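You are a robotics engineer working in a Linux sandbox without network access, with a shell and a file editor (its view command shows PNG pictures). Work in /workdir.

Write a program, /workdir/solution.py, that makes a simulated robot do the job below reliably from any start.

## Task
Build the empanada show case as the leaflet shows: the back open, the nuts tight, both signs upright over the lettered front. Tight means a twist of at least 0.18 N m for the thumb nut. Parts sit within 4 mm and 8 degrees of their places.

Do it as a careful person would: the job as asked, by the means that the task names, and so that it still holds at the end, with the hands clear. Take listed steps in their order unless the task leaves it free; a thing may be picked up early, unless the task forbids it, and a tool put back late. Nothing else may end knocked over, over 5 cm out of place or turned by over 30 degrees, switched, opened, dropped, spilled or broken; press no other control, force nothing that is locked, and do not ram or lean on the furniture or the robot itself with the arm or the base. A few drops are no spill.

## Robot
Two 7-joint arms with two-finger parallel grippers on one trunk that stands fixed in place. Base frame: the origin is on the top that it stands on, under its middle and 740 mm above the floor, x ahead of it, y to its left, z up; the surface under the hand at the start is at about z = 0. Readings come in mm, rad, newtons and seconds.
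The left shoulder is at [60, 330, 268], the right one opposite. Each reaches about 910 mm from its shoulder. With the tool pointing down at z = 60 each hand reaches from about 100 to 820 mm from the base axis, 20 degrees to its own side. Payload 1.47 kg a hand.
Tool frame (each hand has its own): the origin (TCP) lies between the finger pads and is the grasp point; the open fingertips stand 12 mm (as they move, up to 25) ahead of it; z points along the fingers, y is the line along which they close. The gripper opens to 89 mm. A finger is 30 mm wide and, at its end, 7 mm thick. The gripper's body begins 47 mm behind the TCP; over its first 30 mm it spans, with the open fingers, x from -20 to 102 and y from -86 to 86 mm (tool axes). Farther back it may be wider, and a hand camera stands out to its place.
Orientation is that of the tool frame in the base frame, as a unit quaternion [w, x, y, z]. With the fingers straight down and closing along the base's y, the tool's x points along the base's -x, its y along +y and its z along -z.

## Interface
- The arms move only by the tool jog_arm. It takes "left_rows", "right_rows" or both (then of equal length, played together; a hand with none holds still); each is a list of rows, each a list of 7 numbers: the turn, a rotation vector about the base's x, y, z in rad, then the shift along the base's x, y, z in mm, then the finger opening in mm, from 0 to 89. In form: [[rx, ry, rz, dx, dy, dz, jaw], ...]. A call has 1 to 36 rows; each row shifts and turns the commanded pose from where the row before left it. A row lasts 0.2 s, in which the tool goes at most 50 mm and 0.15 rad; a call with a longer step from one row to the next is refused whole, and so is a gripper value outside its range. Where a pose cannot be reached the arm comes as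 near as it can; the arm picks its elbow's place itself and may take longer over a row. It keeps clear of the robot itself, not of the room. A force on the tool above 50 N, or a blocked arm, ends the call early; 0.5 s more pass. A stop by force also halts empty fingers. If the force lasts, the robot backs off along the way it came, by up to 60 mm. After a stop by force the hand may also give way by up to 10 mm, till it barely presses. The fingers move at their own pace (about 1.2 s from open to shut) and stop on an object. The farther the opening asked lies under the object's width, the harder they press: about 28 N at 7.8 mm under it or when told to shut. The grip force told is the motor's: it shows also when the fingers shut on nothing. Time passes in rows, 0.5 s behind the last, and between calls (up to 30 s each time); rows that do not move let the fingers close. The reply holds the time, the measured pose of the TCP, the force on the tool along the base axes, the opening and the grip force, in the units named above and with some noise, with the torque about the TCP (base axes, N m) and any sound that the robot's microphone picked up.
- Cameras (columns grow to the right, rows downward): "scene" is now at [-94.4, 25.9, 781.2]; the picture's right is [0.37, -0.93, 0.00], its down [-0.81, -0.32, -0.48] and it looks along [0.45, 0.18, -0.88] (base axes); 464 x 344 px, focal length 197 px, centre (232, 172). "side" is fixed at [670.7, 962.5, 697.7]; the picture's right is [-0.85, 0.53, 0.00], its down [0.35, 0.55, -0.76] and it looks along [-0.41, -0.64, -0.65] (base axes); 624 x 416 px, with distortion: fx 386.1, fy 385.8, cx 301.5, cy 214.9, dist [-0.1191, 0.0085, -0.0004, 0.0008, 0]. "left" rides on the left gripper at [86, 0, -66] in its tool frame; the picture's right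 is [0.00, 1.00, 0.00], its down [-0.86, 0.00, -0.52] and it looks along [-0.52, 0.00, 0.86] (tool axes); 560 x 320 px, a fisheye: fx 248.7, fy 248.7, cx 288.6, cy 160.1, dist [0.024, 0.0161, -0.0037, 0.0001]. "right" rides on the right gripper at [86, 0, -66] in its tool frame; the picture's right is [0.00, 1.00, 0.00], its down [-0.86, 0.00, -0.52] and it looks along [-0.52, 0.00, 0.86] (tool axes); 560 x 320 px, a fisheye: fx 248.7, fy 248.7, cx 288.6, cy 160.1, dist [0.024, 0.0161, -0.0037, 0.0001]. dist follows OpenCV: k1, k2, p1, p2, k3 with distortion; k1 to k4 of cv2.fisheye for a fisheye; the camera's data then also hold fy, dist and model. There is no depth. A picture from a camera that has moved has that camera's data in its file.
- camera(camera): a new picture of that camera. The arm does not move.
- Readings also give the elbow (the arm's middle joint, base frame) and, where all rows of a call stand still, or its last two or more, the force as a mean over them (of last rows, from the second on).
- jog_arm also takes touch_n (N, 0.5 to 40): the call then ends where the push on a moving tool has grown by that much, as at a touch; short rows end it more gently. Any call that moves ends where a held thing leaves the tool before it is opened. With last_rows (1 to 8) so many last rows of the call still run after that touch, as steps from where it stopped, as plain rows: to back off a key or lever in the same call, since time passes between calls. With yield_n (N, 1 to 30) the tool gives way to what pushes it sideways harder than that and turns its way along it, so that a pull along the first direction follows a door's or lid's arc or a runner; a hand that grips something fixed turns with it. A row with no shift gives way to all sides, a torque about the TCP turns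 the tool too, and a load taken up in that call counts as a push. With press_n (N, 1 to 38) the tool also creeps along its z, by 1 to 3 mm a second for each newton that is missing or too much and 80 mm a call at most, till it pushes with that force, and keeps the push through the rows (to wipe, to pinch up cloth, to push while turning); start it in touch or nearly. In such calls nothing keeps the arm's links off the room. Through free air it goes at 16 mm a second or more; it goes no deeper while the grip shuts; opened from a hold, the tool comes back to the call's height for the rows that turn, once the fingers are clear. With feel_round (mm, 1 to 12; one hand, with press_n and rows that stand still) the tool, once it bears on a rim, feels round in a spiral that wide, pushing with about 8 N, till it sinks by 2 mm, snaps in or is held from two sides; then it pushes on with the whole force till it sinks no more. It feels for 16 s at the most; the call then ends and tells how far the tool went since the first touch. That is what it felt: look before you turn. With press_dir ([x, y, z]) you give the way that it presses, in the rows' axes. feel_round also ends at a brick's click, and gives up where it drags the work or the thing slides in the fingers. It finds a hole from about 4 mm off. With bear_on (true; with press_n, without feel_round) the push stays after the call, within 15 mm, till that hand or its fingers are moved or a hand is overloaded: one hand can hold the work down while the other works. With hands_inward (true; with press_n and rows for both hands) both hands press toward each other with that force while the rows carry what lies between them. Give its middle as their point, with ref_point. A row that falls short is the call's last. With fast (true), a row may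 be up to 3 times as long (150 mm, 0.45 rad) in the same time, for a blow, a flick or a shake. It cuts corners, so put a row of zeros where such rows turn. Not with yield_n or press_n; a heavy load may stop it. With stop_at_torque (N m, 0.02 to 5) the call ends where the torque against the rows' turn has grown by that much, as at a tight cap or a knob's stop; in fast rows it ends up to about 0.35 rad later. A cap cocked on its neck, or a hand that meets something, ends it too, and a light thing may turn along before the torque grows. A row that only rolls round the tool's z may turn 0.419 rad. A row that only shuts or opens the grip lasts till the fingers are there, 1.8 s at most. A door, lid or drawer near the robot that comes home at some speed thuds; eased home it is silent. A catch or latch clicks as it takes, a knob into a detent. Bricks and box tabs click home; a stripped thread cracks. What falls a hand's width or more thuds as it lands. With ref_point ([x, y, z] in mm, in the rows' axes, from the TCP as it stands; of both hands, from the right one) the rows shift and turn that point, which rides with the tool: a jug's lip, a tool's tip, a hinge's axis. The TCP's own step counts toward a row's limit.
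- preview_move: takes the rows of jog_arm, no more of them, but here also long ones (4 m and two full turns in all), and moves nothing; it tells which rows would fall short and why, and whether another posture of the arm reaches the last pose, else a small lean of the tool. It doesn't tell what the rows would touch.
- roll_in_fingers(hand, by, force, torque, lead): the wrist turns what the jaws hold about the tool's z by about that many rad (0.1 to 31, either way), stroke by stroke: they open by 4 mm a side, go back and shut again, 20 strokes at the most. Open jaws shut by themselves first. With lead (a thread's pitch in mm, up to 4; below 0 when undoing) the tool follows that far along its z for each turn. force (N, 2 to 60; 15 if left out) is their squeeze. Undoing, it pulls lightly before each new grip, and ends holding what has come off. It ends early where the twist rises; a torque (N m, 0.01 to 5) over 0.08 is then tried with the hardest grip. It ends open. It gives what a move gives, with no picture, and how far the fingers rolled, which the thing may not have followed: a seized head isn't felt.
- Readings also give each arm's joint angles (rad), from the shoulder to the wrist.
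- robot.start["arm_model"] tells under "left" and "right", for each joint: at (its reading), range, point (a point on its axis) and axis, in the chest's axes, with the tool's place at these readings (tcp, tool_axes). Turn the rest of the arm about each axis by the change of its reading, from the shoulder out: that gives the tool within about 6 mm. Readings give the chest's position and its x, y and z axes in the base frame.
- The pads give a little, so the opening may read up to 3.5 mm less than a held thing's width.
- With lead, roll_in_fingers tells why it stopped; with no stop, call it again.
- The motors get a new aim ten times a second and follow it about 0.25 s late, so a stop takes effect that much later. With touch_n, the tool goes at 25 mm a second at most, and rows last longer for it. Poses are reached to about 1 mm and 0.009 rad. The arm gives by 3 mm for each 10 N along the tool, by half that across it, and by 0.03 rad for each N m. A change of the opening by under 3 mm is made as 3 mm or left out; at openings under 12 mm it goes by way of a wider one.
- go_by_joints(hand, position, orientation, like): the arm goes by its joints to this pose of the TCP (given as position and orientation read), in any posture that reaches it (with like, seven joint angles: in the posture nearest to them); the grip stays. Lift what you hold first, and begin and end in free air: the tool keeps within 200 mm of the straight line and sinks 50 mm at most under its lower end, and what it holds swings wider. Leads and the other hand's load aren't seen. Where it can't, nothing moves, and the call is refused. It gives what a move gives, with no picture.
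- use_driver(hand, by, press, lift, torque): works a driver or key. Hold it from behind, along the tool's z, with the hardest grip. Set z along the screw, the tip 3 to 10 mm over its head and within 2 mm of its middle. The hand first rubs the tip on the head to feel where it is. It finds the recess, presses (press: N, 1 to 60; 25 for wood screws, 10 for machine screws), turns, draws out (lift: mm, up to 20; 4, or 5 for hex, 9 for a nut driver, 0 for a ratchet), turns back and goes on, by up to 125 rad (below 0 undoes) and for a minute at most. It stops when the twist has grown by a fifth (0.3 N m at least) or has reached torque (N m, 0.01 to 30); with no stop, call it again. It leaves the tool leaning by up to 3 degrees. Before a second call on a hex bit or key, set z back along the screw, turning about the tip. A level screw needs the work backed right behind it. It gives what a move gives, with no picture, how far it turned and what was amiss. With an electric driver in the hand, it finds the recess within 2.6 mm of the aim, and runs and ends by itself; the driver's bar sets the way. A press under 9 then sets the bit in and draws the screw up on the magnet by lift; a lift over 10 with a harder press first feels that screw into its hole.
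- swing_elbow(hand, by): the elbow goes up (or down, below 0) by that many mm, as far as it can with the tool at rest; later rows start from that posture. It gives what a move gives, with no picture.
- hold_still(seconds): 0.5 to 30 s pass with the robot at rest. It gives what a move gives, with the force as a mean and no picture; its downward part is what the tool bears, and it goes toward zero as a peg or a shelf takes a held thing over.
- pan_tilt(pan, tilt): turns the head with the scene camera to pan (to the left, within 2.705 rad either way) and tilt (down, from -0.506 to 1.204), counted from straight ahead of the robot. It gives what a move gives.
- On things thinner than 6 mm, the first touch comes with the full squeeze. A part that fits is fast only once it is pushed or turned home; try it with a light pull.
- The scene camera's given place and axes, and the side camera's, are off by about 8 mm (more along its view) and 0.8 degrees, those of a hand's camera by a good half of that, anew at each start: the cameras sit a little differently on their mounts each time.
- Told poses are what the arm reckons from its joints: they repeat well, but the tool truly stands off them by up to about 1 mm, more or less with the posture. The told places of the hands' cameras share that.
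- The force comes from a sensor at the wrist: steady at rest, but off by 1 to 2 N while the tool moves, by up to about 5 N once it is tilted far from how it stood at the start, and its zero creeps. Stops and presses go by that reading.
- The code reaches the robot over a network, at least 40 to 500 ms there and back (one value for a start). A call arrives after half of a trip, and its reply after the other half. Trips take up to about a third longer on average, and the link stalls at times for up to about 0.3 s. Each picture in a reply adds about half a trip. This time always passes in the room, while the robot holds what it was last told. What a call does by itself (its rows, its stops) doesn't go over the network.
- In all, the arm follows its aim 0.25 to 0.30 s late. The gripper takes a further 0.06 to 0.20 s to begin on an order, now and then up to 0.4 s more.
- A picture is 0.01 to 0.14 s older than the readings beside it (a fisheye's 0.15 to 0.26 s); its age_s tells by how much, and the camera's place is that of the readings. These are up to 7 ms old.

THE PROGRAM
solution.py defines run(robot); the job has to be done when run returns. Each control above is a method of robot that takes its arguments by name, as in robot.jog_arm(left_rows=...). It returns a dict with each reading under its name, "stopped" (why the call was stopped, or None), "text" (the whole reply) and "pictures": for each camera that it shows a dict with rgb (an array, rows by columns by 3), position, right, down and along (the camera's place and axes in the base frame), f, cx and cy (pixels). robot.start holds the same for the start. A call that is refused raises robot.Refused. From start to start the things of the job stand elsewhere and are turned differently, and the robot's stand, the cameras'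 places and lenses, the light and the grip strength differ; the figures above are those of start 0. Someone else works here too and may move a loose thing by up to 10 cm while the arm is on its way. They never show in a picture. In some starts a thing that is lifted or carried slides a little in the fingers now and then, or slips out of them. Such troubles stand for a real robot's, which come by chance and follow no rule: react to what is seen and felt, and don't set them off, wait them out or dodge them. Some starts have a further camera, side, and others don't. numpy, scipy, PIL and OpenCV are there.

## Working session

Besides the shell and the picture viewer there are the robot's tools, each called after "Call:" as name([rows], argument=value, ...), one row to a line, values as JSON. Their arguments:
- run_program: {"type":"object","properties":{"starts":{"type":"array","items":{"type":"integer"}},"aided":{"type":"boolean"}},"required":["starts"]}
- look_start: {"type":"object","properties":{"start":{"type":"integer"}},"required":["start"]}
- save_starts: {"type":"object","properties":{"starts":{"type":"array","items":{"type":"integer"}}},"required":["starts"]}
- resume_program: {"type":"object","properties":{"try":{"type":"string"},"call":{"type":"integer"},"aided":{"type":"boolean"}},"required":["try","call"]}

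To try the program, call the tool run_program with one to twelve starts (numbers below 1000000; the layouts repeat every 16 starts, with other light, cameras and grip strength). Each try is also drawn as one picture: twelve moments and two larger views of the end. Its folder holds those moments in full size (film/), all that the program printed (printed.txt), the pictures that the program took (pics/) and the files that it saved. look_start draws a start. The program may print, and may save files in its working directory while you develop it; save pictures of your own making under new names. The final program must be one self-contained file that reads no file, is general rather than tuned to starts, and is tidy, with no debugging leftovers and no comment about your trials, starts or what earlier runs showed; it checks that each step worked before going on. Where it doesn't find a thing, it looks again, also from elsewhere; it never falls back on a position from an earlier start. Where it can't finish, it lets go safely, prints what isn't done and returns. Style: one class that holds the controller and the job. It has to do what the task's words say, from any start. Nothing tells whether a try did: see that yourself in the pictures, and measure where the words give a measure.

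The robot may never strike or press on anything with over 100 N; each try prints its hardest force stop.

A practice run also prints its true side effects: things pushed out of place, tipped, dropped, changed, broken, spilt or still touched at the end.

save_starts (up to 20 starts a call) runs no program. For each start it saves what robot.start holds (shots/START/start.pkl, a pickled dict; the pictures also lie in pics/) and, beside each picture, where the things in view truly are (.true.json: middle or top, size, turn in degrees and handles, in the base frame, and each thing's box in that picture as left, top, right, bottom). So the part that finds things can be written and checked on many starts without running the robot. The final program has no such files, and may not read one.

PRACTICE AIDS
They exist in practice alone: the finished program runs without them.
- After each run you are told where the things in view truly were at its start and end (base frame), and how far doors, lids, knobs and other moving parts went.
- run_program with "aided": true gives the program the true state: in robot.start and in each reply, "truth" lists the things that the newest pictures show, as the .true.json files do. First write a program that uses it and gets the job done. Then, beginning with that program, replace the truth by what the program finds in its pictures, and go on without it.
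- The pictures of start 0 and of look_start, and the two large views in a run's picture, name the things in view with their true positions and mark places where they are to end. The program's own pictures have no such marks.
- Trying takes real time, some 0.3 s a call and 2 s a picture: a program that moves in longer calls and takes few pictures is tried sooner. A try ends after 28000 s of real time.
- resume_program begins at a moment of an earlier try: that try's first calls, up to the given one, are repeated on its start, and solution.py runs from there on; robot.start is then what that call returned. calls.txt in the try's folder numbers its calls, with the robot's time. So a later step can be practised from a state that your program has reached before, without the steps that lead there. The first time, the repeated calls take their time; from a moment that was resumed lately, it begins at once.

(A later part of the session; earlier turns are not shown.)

```bash
cd /workdir && ./mk.sh && cat mk.sh && wc -l src/* && cat src/a_head.py src/b_move.py
```

```text
1217 solution.py
#!/bin/bash
# mk.sh [final | python expression for ONLY] [experiment file]
cd /workdir; cat src/a_head.py src/b_move.py src/b_see.py src/c_*.py > solution.py
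if [ "$1" != final ]; then cat src/dev.py >> solution.py; echo "ONLY = ${1:-None}" >> solution.py; [ -n "$2" ] && cat $2 >> solution.py; fi
python3 -m py_compile solution.py && wc -l solution.py
  271 src/a_head.py
  210 src/b_move.py
  203 src/b_see.py
  432 src/c_job.py
  100 src/dev.py
 1216 total
"""Builds the empanada show case.

Things are found in the pictures of a hand camera: roughly by colour and shape on
a plan of the table, then exactly by fitting their edges. Lengths are in mm and
angles in degrees. Poses are 4 x 4 matrices in the robot's base frame. A thing's
own frame lies in the middle of its underside, with x along its length; the case
has its lettered front towards its -y.
"""
import itertools
from contextlib import suppress
from types import SimpleNamespace

import cv2
import numpy as np
from numpy.linalg import inv, norm
from scipy.optimize import least_squares
from scipy.spatial.transform import Rotation

# Half length, half width and height.
SIZE = {
    'base': (120, 80, 27), 'roof': (120, 80, 8), 'tray': (75, 42.5, 20),
    'tea light': (19, 19, 16), 'nut': (13, 13, 13), 'post': (12, 12, 120),
    'long pane': (94.5, 2, 118), 'short pane': (54.5, 2, 118),
    'black sign': (28, 3, 44), 'yellow sign': (28, 3, 44),
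    'post rack': (113.5, 20, 8), 'pane rack': (109, 56, 8), 'sign rack': (39, 39.5, 8),
}
ROUND = ('tea light', 'nut')
PANES = ('long pane', 'short pane')
SIGNS = ('black sign', 'yellow sign')
RACKS = {
    'pane rack': [('long pane', 0, 45), ('short pane', 45, 0), ('short pane', -45, -45)],
    'post rack': [('post', x, 0) for x in (-90, -30, 30, 90)],
    'sign rack': [('yellow sign', 0, 24), ('black sign', 0, -24)],
}
RODS = [(102, -62), (102, 62), (-102, 62), (-102, -62)]
RINGS = (-28, 28)
HOLDERS = {'black sign': (-42, -52), 'yellow sign': (42, -52)}
HANDLE = 4  # how far the roof's handle lies behind its middle
DECK, LEDGE, EAVES, ROOF_TOP, HOLDER_TOP, ROD_TOP = 27, 53, 147, 155, 166, 167  # heights of the case
PITCH = 1.0  # of the rods' thread
TIGHT = 0.27  # N m

# Height of the TCP over the thing's underside, its width there, and the opening to come with.
GRASP = {
    'tea light': (31, 38, 58), 'tray': (16.5, 85, 89), 'post': (105, 24, 42),
    'long pane': (105, 4, 24), 'short pane': (105, 4, 24), 'roof': (37, 20, 46),
    'nut': (28.5, 26, 46), 'black sign': (46, 6, 24), 'yellow sign': (46, 6, 24),
}
SEARCH = (0, 1.2, -1.2, 2.4, -2.4, 0.6, -0.6, 3.6, -3.6)  # sideways offsets at which a slot is tried
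CRUISE = 315  # height at which the TCP crosses the table
SURVEY = [(400, 560, 180), (300, 400, 90), (400, 300, 180), (300, 200, -90),
          (220, -20, -90), (300, -170, 180), (380, 0, 180)]  # x, y and yaw of the hand

# Colour contrasts that mark an edge; ANY takes every change of colour.
RED, WARM, YELLOW, DARK, BLACK, ANY = (1, -.5, -.5), (1, 0, -1), (.3, .7, -1), (-.5, -.5, 0), (-1.3, 0, .8), (0, 0, 0)

DOWN = np.diag([-1.0, 1.0, -1.0, 1.0])  # the tool with its fingers straight down
TABLE = ((0, -360), (640, 720))  # the area in which things are sought
BENCH = ((210, -120), (330, 560))  # the area in which things may be set down


class Trouble(Exception):
    """A step did not go as planned."""


class OutOfReach(Trouble):
    """The arm could not follow."""


class Thing(SimpleNamespace):
    """A part or a rack: its kind, its pose, and the other things, if any, that show where it is."""

    def __init__(self, kind, where, marks=None):
        super().__init__(kind=kind, where=where, marks=marks)


def pose(x=0, y=0, z=0, roll=0, pitch=0, yaw=0):
    """A shift and a turn, the latter given as a rotation vector."""
    matrix = np.eye(4)
    matrix[:3, :3] = cv2.Rodrigues(np.radians([float(roll), pitch, yaw]))[0]
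    matrix[:3, 3] = x, y, z
    return matrix


def at(frame, points):
    return np.asarray(points, float) @ frame[:3, :3].T + frame[:3, 3]


def heading(frame):
    return np.degrees(np.arctan2(frame[1, 0], frame[0, 0]))


def apart(a, b):
    """Distance of two poses in plan."""
    return norm(a[:2, 3] - b[:2, 3])


def difference(a, b):
    """The shift and the rotation vector that lead from pose a to pose b."""
    return np.r_[b[:3, 3] - a[:3, 3], Rotation.from_matrix(b[:3, :3] @ a[:3, :3].T).as_rotvec(degrees=True)]


def between(a, b, share):
    change = share * difference(a, b)
    result = pose(0, 0, 0, *change[3:]) @ a
    result[:3, 3] = a[:3, 3] + change[:3]
    return result


def turns(kind):
    """The turns about the upright after which a thing has the same outline."""
    return range(0, 360, 15 if kind in ROUND else 90 if kind in ('post', 'sign rack') else 180)


def ramp(value, zero, one):
    return np.clip((value - zero) / (one - zero), 0, 1)


def fingertip(opening):
    """How far the fingertips stand ahead of the TCP."""
    return np.interp(opening, (0, 26, 38, 60, 89), (24.7, 25.2, 24.2, 21.0, 12.2))


def block(low, high, step):
    """Points that fill a box."""
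    axes = [np.linspace(a, b, int(np.ceil((b - a) / step)) + 1) for a, b in zip(low, high)]
    return np.stack(np.meshgrid(*axes), -1).reshape(-1, len(axes))


def hand_points(opening):
    """Points that fill the hand and its camera, in the tool's frame."""
    gap, tip = opening / 2, fingertip(opening)
    finger = np.vstack([block((-15, gap, tip - 14), (15, gap + 8, tip), 6),
                        block((-15, gap, tip - 40), (15, gap + 16, tip - 14), 8),
                        block((-15, gap, -47), (15, gap + 44, tip - 42), 8)])
    boxes = [((-22, -42 - gap, -77), (22, 42 + gap, -47)), ((-42, -58, -250), (42, 58, -77)),
             ((70, -17, -100), (115, 17, -47)), ((-57, -20, -135), (100, 20, -77))]
    return np.vstack([finger, finger * [1, -1, 1], *(block(low, high, 10) for low, high in boxes)])


def bulk(kind):
    """Upright boxes that hold a thing: rows of x, y, half length, half width and height."""
    boxes = [(0, 0, *SIZE[kind])]
    if kind == 'base':
        boxes += [(x, y, 3, 3, ROD_TOP) for x, y in RODS] + [(x, 0, 12, 48, LEDGE + 9) for x in (-70, 70)]
    if kind == 'roof':
        boxes += [(0, HANDLE, 28, 10, 34)] + [(x, y, 32, 7, 19) for x, y in HOLDERS.values()]
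    return boxes


def moved(frame, edges):
    return np.c_[at(frame, edges[:, :3]), edges[:, 3:6] @ frame[:3, :3].T, edges[:, 6:]]


# An edge is a row of point, direction and contrast, with the thing on its left.

def line(a, b, count, contrast=ANY):
    a, b = np.array(a, float), np.array(b, float)
    share = (np.arange(count)[:, None] + 0.5) / count
    return np.hstack([a + share * (b - a), np.tile([*(b - a) / norm(b - a), *contrast], (count, 1))])


def circle(x, y, z, radius, count, contrast=ANY):
    angle = np.linspace(0, 2 * np.pi, count, endpoint=False)
    c, s, o = np.cos(angle), np.sin(angle), np.zeros(count)
    return np.c_[x + radius * c, y + radius * s, z + o, -s, c, o, np.tile(contrast, (count, 1))]


def rounded(edges, radius, eye):
    """The outline, seen from the eye, of edges that are rounded by a radius."""
    outward = np.cross(edges[:, 3:6], eye - edges[:, :3])
    return np.c_[edges[:, :3] + radius * outward / norm(outward, axis=1)[:, None], edges[:, 3:]]


def tube(axis, radius, eye):
    return rounded(np.vstack([axis, axis * [1, 1, 1, -1, -1, -1, 1, 1, 1]]), radius, eye)


def rim(half_x, half_y, top, inset, step, contrast=ANY, foot=None, eye=None, x=0, y=0):
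    """The sides of a rectangle; with a foot, those that face the eye are taken down there."""
    sides = []
    for normal, out, half in (((1, 0), half_x, half_y), ((0, 1), half_y, half_x),
                              ((-1, 0), half_x, half_y), ((0, -1), half_y, half_x)):
        middle = np.array([x + out * normal[0], y + out * normal[1], top], float)
        if foot is not None and (eye - middle)[:2] @ normal > 0:
            middle[2] = foot
        along = np.array([-normal[1], normal[0], 0]) * max(half - inset, 0.5)
        sides.append(line(middle - along, middle + along, max(2, int(2 * norm(along) / step)), contrast))
    return np.vstack(sides)


def flanks(half_x, half_y, low, high, count, eye, contrast=ANY):
    """The two upright edges that bound a box as seen from the eye."""
    corners = np.array(list(itertools.product((-half_x, half_x), (-half_y, half_y))))
    sight = (corners - eye[:2]) @ [1, 1j]
    bearing = np.angle(sight / -(eye[0] + 1j * eye[1]))
    left, right = corners[bearing.argmax()], corners[bearing.argmin()]
    return np.vstack([line((*left, high), (*left, low), count, contrast),
                      line((*right, low), (*right, high), count, contrast)])


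def outline(kind, eye):
    """The edges of a thing that show from an eye, both in the thing's frame."""
    if kind == 'ring':
        return tube(circle(0, 0, 3, 21.9, 20, YELLOW), 2.2, eye)
    if kind == 'rod':
        return tube(line((0, 0, 60), (0, 0, 150), 14), 2.8, eye)
    if kind == 'rod tip':
        return np.vstack([tube(line((0, 0, 155), (0, 0, 165), 5), 2.8, eye), circle(0, 0, ROD_TOP, 2.5, 8)])
    half_x, half_y, height = SIZE[kind]
    if kind == 'base':
        bound = rim(half_x - 2.8, half_y - 2.8, height - 2.8, 28, 4, RED, 3.8, eye)
        facing = bound[bound[:, 2] < 10, :]
        brow = np.c_[facing[:, :2] + 1.8 * facing[:, [4, 3]] * [1, -1], np.full(len(facing), height - 0.7), facing[:, 3:]]
        return np.vstack([rounded(bound, 2.8, eye), brow])
    if kind == 'roof':
        return np.vstack([rounded(rim(half_x - 0.5, half_y - 0.5, height - 0.5, 4, 5, WARM, 0.5, eye), 0.5, eye)]
                         + [rim(28.7, 3.6, HOLDER_TOP - EAVES, 1.5, 3, DARK, x=x, y=y) for x, y in HOLDERS.values()])
    if kind in RACKS:
        return rim(half_x, half_y, height, 4, 4, WARM, 0, eye)
    if kind == 'tray':
        sides, corners = rim(73.8, 41, height - 0.2, 8, 5, DARK), circle(0, 0, height - 0.2, 6.5, 48, DARK)
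        corners[:, :2] += np.sign(corners[:, :2]) * [67.3, 34.5]
        wall_shows = np.cross(sides[:, 3:6], eye - sides[:, :3])[:, 2] > 0.05 * eye[2]
        return np.vstack([sides[wall_shows], corners[np.arange(48) % 12 > 0]])
    if kind in ROUND:
        foot = circle(0, 0, 0, half_x, 40)
        facing = ((eye - foot[:, :3]) * foot[:, :3])[:, :2].sum(1) > 0
        hole = [circle(0, 0, height, 3, 16)] if kind == 'nut' else []
        return np.vstack([circle(0, 0, height, half_x - 0.3, 40), foot[facing][::2], *hole])
    if kind == 'post':
        quarter = np.vstack([line((11.7, -11, height), (11.7, -4, height), 4),
                             line((11.7, 4, height), (11.7, 11, height), 4),
                             line((11, -3.2, height), (8, -3.2, height), 2),
                             line((8, 3.2, height), (11, 3.2, height), 2),
                             line((6.8, -2.5, height), (6.8, 2.5, height), 2),
                             line((3.7, 2.8, height), (3.7, -2.8, height), 3)])
        return np.vstack([moved(pose(yaw=turn), quarter) for turn in turns(kind)]
                         + [flanks(11.8, 11.8, 4, height - 4, 16, eye)])
    if kind in PANES:
        x = half_x - 13.6
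        return tube(np.vstack([line((-x, 0, 30), (-x, 0, 98), 16, RED), line((x, 0, 30), (x, 0, 98), 16, RED),
                               line((6 - x, 0, 109.5), (x - 6, 0, 109.5), 24, RED)]), 2.2, eye)
    contrast = YELLOW if kind == 'yellow sign' else BLACK
    top = rim(half_x - 0.3, half_y - 0.3, height, 1, 2.5, contrast)
    far = np.cross(top[:, 3:6], eye - top[:, :3])[:, 2] > 0
    return np.vstack([top[far], flanks(half_x - 0.2, half_y - 0.2, 14, height - 2, 12, eye, contrast)])


def stencil(kind):
    """How a thing looks from above: rows of (tint, height, weight, points in plan)."""
    half_x, half_y, height = SIZE[kind]
    margin = 8 if kind in ROUND else 14
    points = block((-half_x - margin, -half_y - margin), (half_x + margin, half_y + margin), margin / 10)
    if kind in ROUND:
        beyond = norm(points, axis=1) - half_x
    else:
        beyond = (abs(points) - [half_x, half_y]).max(1)
    inside, around = points[beyond < -1], points[(beyond > 3) & (beyond < margin)]
    if kind == 'tea light':
        return [('ring', height, 0.8, points[abs(beyond) < 1]), ('cream', height, 0.4, inside),
                ('cream', height, -0.4, around), ('warm', height, -1, inside), ('dark', height, -0.5, inside)]
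    if kind == 'nut':
        return [('ring', height, 0.5, points[abs(beyond) < 1]), ('yellow', height, 0.6, inside),
                ('warm', height, -0.8, around)]
    tint = {'base': 'red', 'tray': 'dark'}.get(kind, 'wood')
    rows = [(tint, height, 1, inside), (tint, height, -1, around)]
    if kind == 'roof':
        front = block((-74, -59), (74, -45), 1)
        rows += [('yellow', 19, 0.3, front), ('yellow', 19, -0.3, -front)]
    return rows


class Builder:
    """Does the job with the left hand; the right one stays out of the way."""

    def __init__(self, robot):
        self.robot = robot
        self.reading = dict(robot.start)
        self.mount = np.eye(4)  # the camera's true place, seen from the told one
        self.white = None  # the camera's colour cast
        self.case = None  # pose of the base
        self.loose, self.built = [], []  # things on the table, and on the case in its frame
        self.held = self.hold = None  # the thing in the hand, and its pose in the tool's frame
        self.use('left')

    # ---------------------------------------------------------------- moving

    def use(self, hand):
        self.hand, self.model = hand, self.robot.start['arm_model'][hand]
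        self.shoulder = np.add(self.robot.start['chest position'], self.model['point'][0])
        self.aim, self.jaw = self.tool(), min(self.read('width'), 89)

    def call(self, control, **arguments):
        reply = getattr(self.robot, control)(**arguments)
        self.reading.update(reply)
        return reply

    def read(self, name):
        return self.reading[f'{self.hand}_{name}']

    def tool(self):
        """The measured pose of the tool."""
        tool = pose(*self.read('position'))
        tool[:3, :3] = Rotation.from_quat(np.roll(self.read('orientation'), -1)).as_matrix()
        return tool

    def rows(self, path, jaws):
        changes = [difference(a, b) for a, b in zip([self.aim, *path], path)]
        return [np.r_[np.radians(c[3:]), c[:3], jaw].tolist() for c, jaw in zip(changes, jaws)]

    def follow(self, path, jaws=None, **options):
        """Leads the tool through a path of one pose a row; tells whether nothing stopped it."""
        jaws = jaws or [self.jaw] * len(path)
        for first in range(0, len(path), 36):
            start, part = self.aim, path[first:first + 36]
            reply = self.call('jog_arm', **{f'{self.hand}_rows': self.rows(part, jaws[first:])}, **options)
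            self.aim, self.jaw = part[-1], jaws[first + len(part) - 1]
            short = 'out of reach' in reply['text']
            if "on the row's line" in reply['text']:
                passed = [between(a, b, k / 20) for a, b in zip([start, *part], part) for k in range(21)]
                self.aim = min(passed, key=lambda where: norm(difference(where, self.tool())))
            elif reply['stopped'] or short or 'press_n' in options:
                self.aim = self.tool()
            if self.held and not self.gripping(self.held.kind):
                raise Trouble(f'the {self.held.kind} left the fingers')
            if short:
                raise OutOfReach('the arm could not reach')
            if reply['stopped']:
                return False
        return True

    def straight(self, target, step):
        change = difference(self.aim, target)
        count = int(max(norm(change[:3]) / step, norm(change[3:]) / min(step, 8))) + 1
        return [between(self.aim, target, (k + 1) / count) for k in range(count)]

    def move(self, target, step=40):
        """Moves straight through free air."""
        for _ in range(2):
            if not self.follow(self.straight(target, step)):
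                raise Trouble('the hand met something')
            miss = difference(target, self.tool())
            if norm(miss[:3]) < 2 and norm(miss[3:]) < 1:
                return
            self.aim = self.tool()  # a press has left the commanded pose elsewhere

    def touch(self, target, force=3, step=3):
        """Moves slowly and straight; tells whether the tool touched something on its way."""
        return not self.follow(self.straight(target, step), touch_n=force)

    def feel(self, radius):
        """Feels round for the way in, pressing down."""
        self.follow([self.aim] * 3, press_n=8, feel_round=radius)

    def grip(self, opening):
        self.follow([self.aim], [float(np.clip(opening, 0, 89))])

    def gripping(self, kind):
        return -2.5 < self.read('width') - GRASP[kind][1] < 2

    @staticmethod
    def backed(tool):
        """The tool drawn back along its fingers to cruising height."""
        return tool @ pose(z=min(0, (CRUISE - tool[2, 3]) / tool[2, 2]))

    def polar(self, tool):
        """A pose as bearing and distance from the shoulder, height, and twist of the wrist."""
        x, y = tool[:2, 3] - self.shoulder[:2]
        bearing, yaw = np.degrees([np.arctan2(y, x), np.arctan2(-tool[0, 1], tool[1, 1])])
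        return np.array([bearing, np.hypot(x, y), tool[2, 3], (yaw - bearing) % 360 - 180])

    def upright(self, bearing, distance, height, twist):
        return (pose(*self.shoulder[:2], yaw=bearing) @ pose(distance, 0, height, yaw=twist + 180)) @ DOWN

    def posture(self, target):
        """Joint angles for a pose, with the elbow over the line from shoulder to hand."""
        points, axes = np.array(self.model['point']), np.array(self.model['axis'])
        home = pose(*self.model['tcp'])
        home[:3, :3] = np.transpose(self.model['tool_axes'])

        def miss(angles):
            arm = pose(*self.robot.start['chest position'])
            for turn, point, axis in zip(np.degrees(angles - self.model['at']), points, axes):
                arm = arm @ pose(*point, *turn * axis) @ pose(*-point)
            return np.r_[((arm @ home - target) / [1, 1, 1, 300]).ravel(), angles[2]]

        bearing, _, _, twist = np.radians(self.polar(target))
        return least_squares(miss, [bearing * axes[0, 2], 0, 0, 1.8, 0, 1.4, twist * axes[6, 2]]).x

    def rise(self):
        """Draws the hand back to cruising height, if need be towards the middle of the table."""
        for share in (0, 0.2, 0.5):
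            if self.aim[2, 3] < CRUISE - 3:
                target = self.backed(self.aim)
                target[:2, 3] += share * (np.mean(TABLE, 0) - target[:2, 3])
                with suppress(OutOfReach):
                    self.move(target)

    def travel(self, target):
        """Rises, then crosses the table to a high pose: by the joints, or with a load in an even sweep."""
        self.rise()
        if not self.held:
            turn = np.roll(Rotation.from_matrix(target[:3, :3]).as_quat(), 1)
            try:
                stopped = self.call('go_by_joints', hand=self.hand, position=target[:3, 3].tolist(),
                                    orientation=turn.tolist(), like=self.posture(target).tolist())['stopped']
                self.aim = self.tool() if stopped else target
                if not stopped:
                    return
            except self.robot.Refused:
                pass
        start, end = self.polar(self.aim), self.polar(target)
        leans = inv(self.upright(*start)) @ self.aim, inv(self.upright(*end)) @ target

        def sweep(shares):
            return [self.upright(*start + share * (end - start)) @ between(*leans, share) for share in shares]

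        coarse = sweep(np.linspace(0, 1, 11))
        pace = max(max(norm(change[:3]) / 46, norm(change[3:]) / 8) for change in map(difference, coarse, coarse[1:]))
        speeds = np.r_[0.3, 0.7, np.ones(max(0, int(10 * pace))), 0.7, 0.3]
        if not self.follow(sweep(np.cumsum(speeds) / speeds.sum())):
            raise Trouble('the hand met something')

    # ---------------------------------------------------------------- choosing poses

    def room(self, points, ignore=None):
        """How far some points keep from the things and from the robot's own upright parts."""
        things = [(thing.kind, thing.where) for thing in self.loose if thing is not ignore]
        things += [(thing.kind, self.case @ thing.where) for thing in self.built] + [('base', self.case)]
        middle, gaps = points.mean(0), []
        for kind, where in things:
            if norm(where[:2, 3] - middle[:2]) < 380:
                local = at(inv(where), points)
                gaps += [(abs(local - [x, y, -999]) - [half_x, half_y, top + 999]).max(1).min()
                         for x, y, half_x, half_y, top in bulk(kind)]
        x, y, z = self.shoulder
        for x, y, radius, low, high in ((x, y, 50, 0, z + 60), (x, y, 64, 0, 12), (x, -y, 64, 0, z),
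                                        (x, -y, 135, z - 90, z + 130), (0, 0, 25, 0, 800), (20, 0, 55, 0, 115)):
            gaps.append(np.max([norm(points[:, :2] - [x, y], axis=1) - radius,
                                low - points[:, 2], points[:, 2] - high], 0).min())
        return min(gaps)

    def clearance(self, tool, opening, ignore):
        """The room that the hand has in a pose; its camera also has to clear the table."""
        return min(self.room(at(tool, hand_points(opening)), ignore), at(tool, [115, 0, -47])[2])

    def strain(self, tool):
        """How ill a pose suits the arm, in the same coin as millimetres of missing room."""
        flange = at(tool, [0, 0, -247]) - self.shoulder
        outward = np.r_[flange[:2], 0] - tool[:3, 2] * (flange[:2] @ tool[:2, 2])
        reach = norm(flange - 76 * outward / norm(outward))
        twist = abs(self.polar(tool)[3])
        return max(0, 165 - reach) / 2 + max(0, reach - 630) * 2 + max(0, twist - 150) + 99 * (twist > 168)

    def ranked(self, tools, opening, ignore=None):
        """Poses of the tool, best first: with room, easy for the arm, upright, and the camera away from the leaflet."""
        def cost(tool):
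            way = [between(tool, self.backed(tool), share) for share in ((0, 1) if tool[2, 2] < -0.999 else (0, .2, .5, 1))]
            room = min(self.clearance(where, opening, ignore) for where in way[:-1])
            lean = np.degrees(np.arccos(min(1, -tool[2, 2])))
            return (max(0, 20 - room) + 6 * max(0, 4 - room) + max(map(self.strain, way))
                    + 12 * (lean > 8) + lean / 5 + 6 * max(0, tool[0, 0]) * ramp(tool[0, 3], 250, 350)
                    + abs(self.polar(tool)[3] - self.polar(self.aim)[3]) / 120)

        return sorted(tools, key=cost)

    def reachable(self, stops):
        """Tells whether the tool can go straight from each of some poses to the next."""
        path = [between(a, b, k / 8) for a, b in zip([self.aim, *stops], stops) for k in range(1, 9)]
        rows = self.rows(path, itertools.repeat(self.jaw))
        return 'every row is in reach' in self.call('preview_move', **{f'{self.hand}_rows': rows})['text']

    def go_over(self, tools, opening, ignore=None, lift=0):
        """Brings the hand high over the best of some poses that it can reach and leave, and returns that pose."""
        for tool in self.ranked(tools, opening, ignore)[:8]:
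            with suppress(OutOfReach):
                self.travel(pose(z=CRUISE - tool[2, 3]) @ tool if self.held else self.backed(tool))
                if self.reachable([tool, pose(z=lift) @ tool, self.backed(pose(z=lift) @ tool)]):
                    return tool
        raise OutOfReach('the arm could not reach')
```

```bash
cd /workdir && cat src/b_see.py src/dev.py
```

```text
    # ---------------------------------------------------------------- pictures

    def develop(self, picture, tool, opening):
        """Turns a picture into a view: white balanced, with the fingers masked out."""
        axes = Rotation.from_matrix(np.array([picture[k] for k in ('right', 'down', 'along')], float).T)
        view = SimpleNamespace(told=pose(*picture['position']), tool=tool, lens=picture, tints=None)
        view.told[:3, :3] = axes.as_matrix()
        rgb = picture['rgb'].astype(np.float32)
        rows, columns = np.indices(rgb.shape[:2])
        view.free = (np.hypot(columns - picture['cx'], rows - picture['cy']) < 1.08 * picture['f']).astype(np.uint8)
        view.free[:3] = view.free[-3:] = view.free[:, :3] = view.free[:, -3:] = 0
        tip, gap = fingertip(opening) + 1, opening / 2 - 1
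        for side in (1, -1):
            for depths, thickness in (((tip - 16, tip), 10), ((tip - 45, tip - 10), 18), ((-60, tip - 38), 46)):
                self.hide(view, at(tool, block((-17, gap, depths[0]), (17, gap + thickness, depths[1]), 9) * [1, side, 1]))
        if self.white is None:
            pixels = rgb[view.free > 0][::7]
            level = pixels.max(1)
            self.white = np.median(pixels[(level > np.median(level)) & (pixels.min(1) > 0.65 * level)], 0)
        view.rgb = rgb * (160 / self.white).astype(np.float32)
        return view

    def hide(self, view, points):
        hull = cv2.convexHull(np.round(self.project(view, points)).astype(np.int32))
        cv2.fillConvexPoly(view.free, hull, 0)

    def project(self, view, points):
        camera = view.told @ self.mount
        local = (points - camera[:3, 3]) @ camera[:3, :3]
        radius = np.hypot(local[..., 0], local[..., 1]) + 1e-9
        angle, lens = np.arctan2(radius, local[..., 2]), view.lens
        scale = angle * np.polyval([*lens['dist'][::-1], 1], angle ** 2) / radius
        return local[..., :2] * scale[..., None] * [lens['f'], lens['fy']] + [lens['cx'], lens['cy']]

    @staticmethod
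    def sample(image, pixels):
        return cv2.remap(image, pixels.astype(np.float32), None, cv2.INTER_LINEAR)

    @staticmethod
    def tints(view):
        """How much each pixel looks like each of the things' colours, from 0 to 1."""
        if view.tints is None:
            r, g, b = np.log(cv2.GaussianBlur(view.rgb, (0, 0), 0.7) + 10).transpose(2, 0, 1)
            warm, hue, light = ramp(r - b, 0.14, 0.34), r - 2 * g + b, np.exp(g) / 170
            red, yellow = ramp(hue, 0.4, 0.6), ramp(r - b, 0.08, 0.25) * ramp(hue, -0.08, -0.25)
            view.tints = {'warm': warm, 'red': red, 'yellow': yellow, 'wood': warm * (1 - red) * (1 - yellow),
                          'dark': (1 - warm) * ramp(light, 0.75, 0.5), 'cream': ramp(g - b, 0, 0.05), 'ring': g}
        return view.tints

    # ---------------------------------------------------------------- finding things roughly

    def chart(self, views, names, plan, height):
        """Tints on a level plane, averaged over the views that show each spot."""
        points = np.dstack([plan, np.full(plan.shape[:2], height)])
        totals, weight = dict.fromkeys(names, 0), 0.05
        for view in views:
            pixels, sight = self.project(view, points), view.told[:3, 3] - points
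            seen = self.sample(view.free, pixels) * sight[..., 2] ** 2 / (sight ** 2).sum(2)
            weight += seen
            for name in names:
                value = self.sample(self.tints(view)[name], pixels)
                if name == 'ring':  # the edges' strength and doubled direction
                    slope = cv2.Sobel(value, -1, 1, 0) + 1j * cv2.Sobel(value, -1, 0, 1)
                    value = slope ** 2 / (abs(slope) ** 2 + 0.02)
                totals[name] += seen * value
        return {name: total / weight for name, total in totals.items()}

    def spot(self, kind, views, taken, count=1, area=TABLE, floor=0):
        """The best places for a kind of thing in an area, as (score, pose), outside the taken things."""
        cell = 1.5 if kind in ROUND else 4
        plan = np.dstack(np.meshgrid(*(np.arange(low, high, cell) for low, high in zip(*area))))
        rows, layers = stencil(kind), []
        charts = {height: self.chart(views, {row[0] for row in rows if row[1] == height}, plan, floor + height)
                  for height in {row[1] for row in rows}}
        for tint, height, weight, points in rows:
            chart, points = charts[height][tint], points @ [1, 1j] / cell
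            if tint == 'ring':
                doubled = weight * points ** 2 / abs(points) ** 2
                layers += [(chart.real, doubled.real, points), (chart.imag, doubled.imag, points)]
            else:
                layers.append((chart, np.full(len(points), weight), points))
        half = int(max(abs(points).max() for _, _, points in layers)) + 2
        size = 2 * half + 1
        best, best_yaw = np.full(plan.shape[:2], -1.0), np.zeros(plan.shape[:2])
        for yaw in [0] if kind in ROUND else range(0, 360 if kind == 'roof' else 180, 4):
            score = 0
            for chart, weights, points in layers:
                turned = np.round(points * np.exp(1j * np.radians(yaw)) + half * (1 + 1j))
                kernel = np.bincount((turned.imag * size + turned.real).astype(int), weights, size ** 2) / len(points)
                score += cv2.filter2D(np.float32(chart), -1, kernel.reshape(size, size), borderType=cv2.BORDER_CONSTANT)
            best_yaw[score > best], best = yaw, np.maximum(best, score)
        found = []
        while len(found) < count:
            for other, where in taken:
                local = (plan - where[:2, 3]) @ where[:2, :2]
                best[(abs(local) < np.add(SIZE[other][:2], 0.6 * SIZE[kind][1])).all(2)] = -1
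            index = np.unravel_index(best.argmax(), best.shape)
            found.append((best[index], pose(*plan[index], floor, yaw=best_yaw[index])))
            taken = [(kind, found[-1][1])]
        return found

    # ---------------------------------------------------------------- fitting edges

    def probe(self, view, parts, where, reach):
        """The edges of a thing in a view, with the contrast found along each one's normal.

        The thing is given by its kind, or as a list of (kind, pose) of its parts.
        """
        eye = (view.told @ self.mount)[:3, 3]
        edges = np.vstack([moved(place, outline(kind, at(inv(where @ place), eye)))
                           for kind, place in ([(parts, pose())] if isinstance(parts, str) else parts)])
        points = at(where, edges[:, :3])
        pixels = self.project(view, points)
        along = self.project(view, at(where, edges[:, :3] + 0.3 * edges[:, 3:6])) - pixels
        along /= norm(along, axis=1)[:, None] + 1e-9
        normal = along[:, ::-1] * [1, -1]
        steps = np.arange(-2 * reach - 2, 2 * reach + 3) / 2
        path = pixels[:, None] + steps[:, None] * normal[:, None]
        colour = sum(self.sample(view.rgb, path + k * along[:, None]) for k in (-1, 0, 1)) / 3
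        slope = (colour[:, 4:] + colour[:, 3:-1] - colour[:, 1:-3] - colour[:, :-4]) / 3
        contrast = np.where(edges[:, 6:].any(1)[:, None], np.einsum('ijk,ik->ij', slope, edges[:, 6:]),
                            norm(slope, axis=2) / 1.7) * self.sample(view.free, path[:, 2:-2])
        seen = self.sample(view.free, pixels[None])[0] > 0
        return SimpleNamespace(view=view, points=points[seen], pixels=pixels[seen], normal=normal[seen],
                               contrast=contrast[seen], steps=steps[2:-2])

    @staticmethod
    def peaks(probe):
        """For each edge, the offset in pixels to the clearest contrast near it, and whether there is one."""
        value, steps = probe.contrast, probe.steps
        crest = (value[:, 1:-1] >= value[:, :-2]) & (value[:, 1:-1] >= value[:, 2:])
        index = (value[:, 1:-1] * crest * np.exp(-0.6 * (steps[1:-1] / steps[-1]) ** 2)).argmax(1) + 1
        before, top, after = (value[np.arange(len(value)), index + k] for k in (-1, 0, 1))
        offset = steps[index] + 0.25 * np.clip((before - after) / np.minimum(before - 2 * top + after, -1e-6), -1, 1)
        return offset, (top >= np.maximum(before, after)) & (top > 3)

    def slopes(self, probe, moves):
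        """How far each edge shifts along its normal, in pixels, under each of some small moves."""
        return np.array([((self.project(probe.view, at(move, probe.points)) - probe.pixels) * probe.normal).sum(1)
                         for move in moves]).T

    @staticmethod
    def solve(slopes, offsets, stiffness, drift):
        """A least-squares step that gives little weight to stray edges; stiffness holds back the drift."""
        step = np.zeros(slopes.shape[1])
        for spread in (1.5, 0.8, 0.5, 0.5):
            weighted = slopes.T / (1 + ((offsets - slopes @ step) / spread) ** 2)
            step = np.linalg.solve(weighted @ slopes + np.diag(stiffness), weighted @ offsets - stiffness * drift)
        return step

    def fit(self, parts, guess, views, doubt, frame=None):
        """Refines a pose that may be off by doubt (x, y, z, roll, pitch, yaw in the frame's axes).

        Returns the pose and the share of the visible edges that the pictures bear out.
        """
        frame = guess if frame is None else frame
        free = np.flatnonzero(doubt)
        axes, doubt, change = np.eye(6)[free], np.array(doubt, float)[free], np.zeros(len(free))
        moves = [frame @ pose(*axis / 10) @ inv(frame) for axis in axes]
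        for search in (1, 0.25, 0, 0, 0):
            where = frame @ pose(*change @ axes) @ inv(frame) @ guess
            probes = [self.probe(view, parts, where, 40 if search else 2) for view in views]
            if sum(len(probe.points) for probe in probes) < 12:
                return guess, 0.0
            slopes = 10 * np.vstack([self.slopes(probe, moves) for probe in probes])
            if search:
                pixels = search * doubt * np.percentile(abs(slopes), 90, axis=0)
                counts = np.clip(np.ceil(pixels / 0.8), 1, 11).astype(int)
                trials = block(-counts, counts, 1) * search * doubt / counts
                value = np.vstack([probe.contrast for probe in probes]).clip(0)
                value = cv2.GaussianBlur(value / (value + 10), (21, 1), max(0.5, (pixels / counts).max()))
                cells = np.clip(2 * trials @ slopes.T + 80.5, 0, 160).astype(int)
                score = value[np.arange(len(value)), cells].mean(1)
                change += trials[(score - 0.01 * norm((change + trials) / doubt, axis=1)).argmax()]
            else:
                offsets, found = map(np.concatenate, zip(*map(self.peaks, probes)))
                change += self.solve(slopes[found], offsets[found], 1 / doubt ** 2, change)
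        return frame @ pose(*change @ axes) @ inv(frame) @ guess, np.mean(found & (abs(offsets) < 1))

    def align_camera(self, views, base):
        """Finds how the hand's camera sits on its mount from views all round the base; returns the base's pose."""
        small = [pose(*axis / 10) for axis in np.eye(6)]
        drift = np.zeros(9 + 3 * len(views))
        stiffness = np.r_[np.full(9, 0.01), np.full(3 * len(views), 10.0)]
        wobble = drift[9:].reshape(-1, 3)  # the arm stands a little differently in each view
        for reach in (9, 7, 5, 3, 2, 2, 2):
            rows, offsets = [], []
            for k, view in enumerate(views):
                probe = self.probe(view, self.landmarks(), pose(*wobble[k]) @ base, reach)
                offset, found = self.peaks(probe)
                camera = view.told @ self.mount
                row = np.zeros((len(offset), len(drift)))
                row[:, :6] = self.slopes(probe, [camera @ inv(move) @ inv(camera) for move in small])
                row[:, 6:9] = self.slopes(probe, [base @ small[i] @ inv(base) for i in (0, 1, 5)])
                row[:, 9 + 3 * k:12 + 3 * k] = self.slopes(probe, small[:3])
                rows.append(10 * row[found])
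                offsets.append(offset[found])
            step = self.solve(np.vstack(rows), np.concatenate(offsets), stiffness, drift)
            drift += step
            self.mount = self.mount @ pose(*step[:6])
            base = base @ pose(step[6], step[7], yaw=step[8])
        return base


# ======================================================================== development wrapper
import pickle, time, traceback
np.set_printoptions(precision=1, suppress=True, linewidth=250)
NAMES = {'roof': 'show case roof', 'tray': 'warming tray', 'tea light': 'tea light', 'nut': 'thumb nut', 'post': 'slotted post',
         'base': 'show case base', 'black sign': 'black flavour sign', 'yellow sign': 'yellow flavour sign',
         'long pane': 'long pane', 'short pane': 'short pane'}


class Dev(Builder):
    def __init__(s, robot):
        s.log = open('log.txt', 'w'); s.views = []; s.fits = []; s.truth = []; s.known = {}; s.quiet = 0
        super().__init__(robot)

    def say(s, *a):
        print('%6.1f' % s.reading['time'], *a, file=s.log, flush=True)

    def call(s, control, **k):
        try: r = super().call(control, **k)
        except s.robot.Refused as e:
            s.say('REFUSED', control, e, k.get('position')); raise
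        extra = [l for l in r['text'].split('\n') if not l.startswith(('left_', 'right_', 'chest', 'time', 'head', 'stops so far', 'every row', 'left joints allow', 'right joints allow'))]
        extra = [l.split('; the commanded')[0].replace('the force on the tool changed by as much as was asked', 'TOUCH').replace(' (left hand)', '') for l in extra]
        if r.get('truth') is not None:
            s.truth = r['truth']['things'] if isinstance(r['truth'], dict) else r['truth']
        if control not in ('camera', 'hold_still', 'preview_move') or (extra and control != 'camera'):
            rows = k.get(s.hand + '_rows', [])
            opts = {a: b for a, b in k.items() if a not in ('left_rows', 'right_rows', 'position', 'orientation', 'like', 'hand')}
            t = s.tool(); p = s.polar(t)
            loc = '' if s.case is None or apart(t, s.case) > 150 else 'case%s' % at(inv(s.case), t[:3, 3])[:2]
            s.say('  ', control[:4], len(rows) or '', opts or '', t[:3, 3], loc, 'tw%.0f' % p[3], 'j3 %.2f' % s.read('joint angles')[2], 'w', s.read('width'),
                  'F', np.array(s.read('ft_force')), 'T', s.read('torque'), *extra)
        return r

    def look(s):
        v = super().look(); v.index = len(s.views)
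        cv2.imwrite('v%03d.png' % v.index, v.lens['rgb'][:, :, ::-1])
        s.views.append(dict(lens={k: x for k, x in v.lens.items() if k != 'rgb'}, tool=v.tool, width=s.read('width'), truth=s.truth, time=s.reading['time'],
                            held=s.held and (s.held.kind, s.hold)))
        if s.held:
            k = s.held.kind; T = [t for t in s.truth if t['name'] == NAMES[k]]
            h = max(b[4] for b in bulk(k)) / 2; c = at(v.tool @ s.hold, [0, 0, h])
            if T:
                t = min(T, key=lambda t: norm(np.array(t['centre']) - c))
                s.say('   truth in hand', (np.array(t['centre']) - c) @ v.tool[:3, :3], 'tilt', t['tilt'])
        return v

    def fit(s, kind, guess, views, doubt, frame=None):
        w, q = super().fit(kind, guess, views, doubt, frame)
        if s.held and kind == s.held.kind and doubt[2]: frame = guess
        parts = kind; kind = kind if isinstance(kind, str) else 'base' if guess is s.case else kind[0][0]; kind = ('long pane' if abs(parts[0][1][0, 3]) < 1 else 'short pane') if kind == 'pane rack' and len(parts) == 1 else kind
        s.fits.append(dict(parts=parts, kind=kind, guess=guess, views=[v.index for v in views], doubt=doubt, frame=frame, where=w, q=q, mount=s.mount, white=s.white))
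        f = guess if frame is None else frame
        d = difference(inv(f) @ guess, inv(f) @ w); e = ''
        T = [t for v in views for t in s.views[v.index]['truth'] if t['name'] == NAMES.get(kind)]
        if T and frame is None:
            t = min(T, key=lambda t: norm(t['centre'][:2] - w[:2, 3])); m = 15 if kind in ROUND else 90
            e = 'vs truth %s %.1f z%.0f tilt %s' % (w[:2, 3] - t['centre'][:2], 0 if kind in ROUND else (heading(w) - t['yaw'] + m / 2) % m - m / 2, t['foot_top_z'][0], t['tilt'])
        if len(views) == 1 or kind in RACKS or kind == 'base' or kind.endswith('pane'): s.say(' fit#%d' % (len(s.fits) - 1), kind, 'v%d' % views[-1].index, 'q%.2f' % q, w[:2, 3], 'd', d[np.flatnonzero(doubt)], 'HELD' if frame is not None else '', e)
        return w, q

    def spot(s, kind, *a, **k):
        r = super().spot(kind, *a, **k); s.say(' spot', kind, *['%.2f%s' % (q, w[:2, 3]) for q, w in r]); return r

    def build_in(s, kind, place, method):
        s.say('=====', kind, place[:2, 3])
        try: super().build_in(kind, place, method)
        except Exception:
            print('GAVE UP', kind, traceback.format_exc(limit=-1)[-200:])
            if s.held: s.clear_hand(kind)

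    def survey(s):
        n = len(s.views); super().survey(); seen = {}
        for v in s.views[n:]:
            for t in v['truth']: seen[t['name'], tuple(t['centre'])] = t
        for t in seen.values():
            if t['tilt'] > 3 and t['name'] in NAMES.values(): print('TILTED', t['name'], t['centre'], 'case', at(inv(s.case), t['centre']), t['tilt'], t['foot_top_z'])

    def fetch(s, kind):
        if not any(t.kind == kind for t in s.loose): raise RuntimeError('none in sight')
        super().fetch(kind)

    def steps(s):
        T = s.robot.start.get('truth') or []; T = T['things'] if isinstance(T, dict) else T
        n = [{(400, 195): 0, (408, 194): 1, (390, 235): 2, (374, 225): 3, (388, 212): 4, (413, 204): 5, (376, 225): 6, (392, 220): 7, (414, 203): 8, (399, 227): 9, (390, 171): 10, (358, 229): 11, (404, 237): 12, (369, 212): 13, (396, 210): 14, (399, 220): 15}.get(tuple(map(int, t['centre'][:2]))) for t in T if t['name'] == 'show case base']
        only = ONLY(n[0]) if callable(ONLY) else ONLY
        return [step for k, step in enumerate(super().steps()) if only is None or k in only]


def run(robot):
    global print
    d = Dev(robot); plain = print
    def print(*a, **k):
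        if 'file' not in k: d.say('PRINT', *a)
        plain(*a, **k)
    try: d.run()
    except Exception: print(traceback.format_exc(limit=-2)[-400:])
    d.say('END'); plain('built', len(d.built)); plain('end', d.reading['time'], [t.kind for t in d.built][-1:])
    pickle.dump((d.views, d.fits), open('log.pkl', 'wb'))
```

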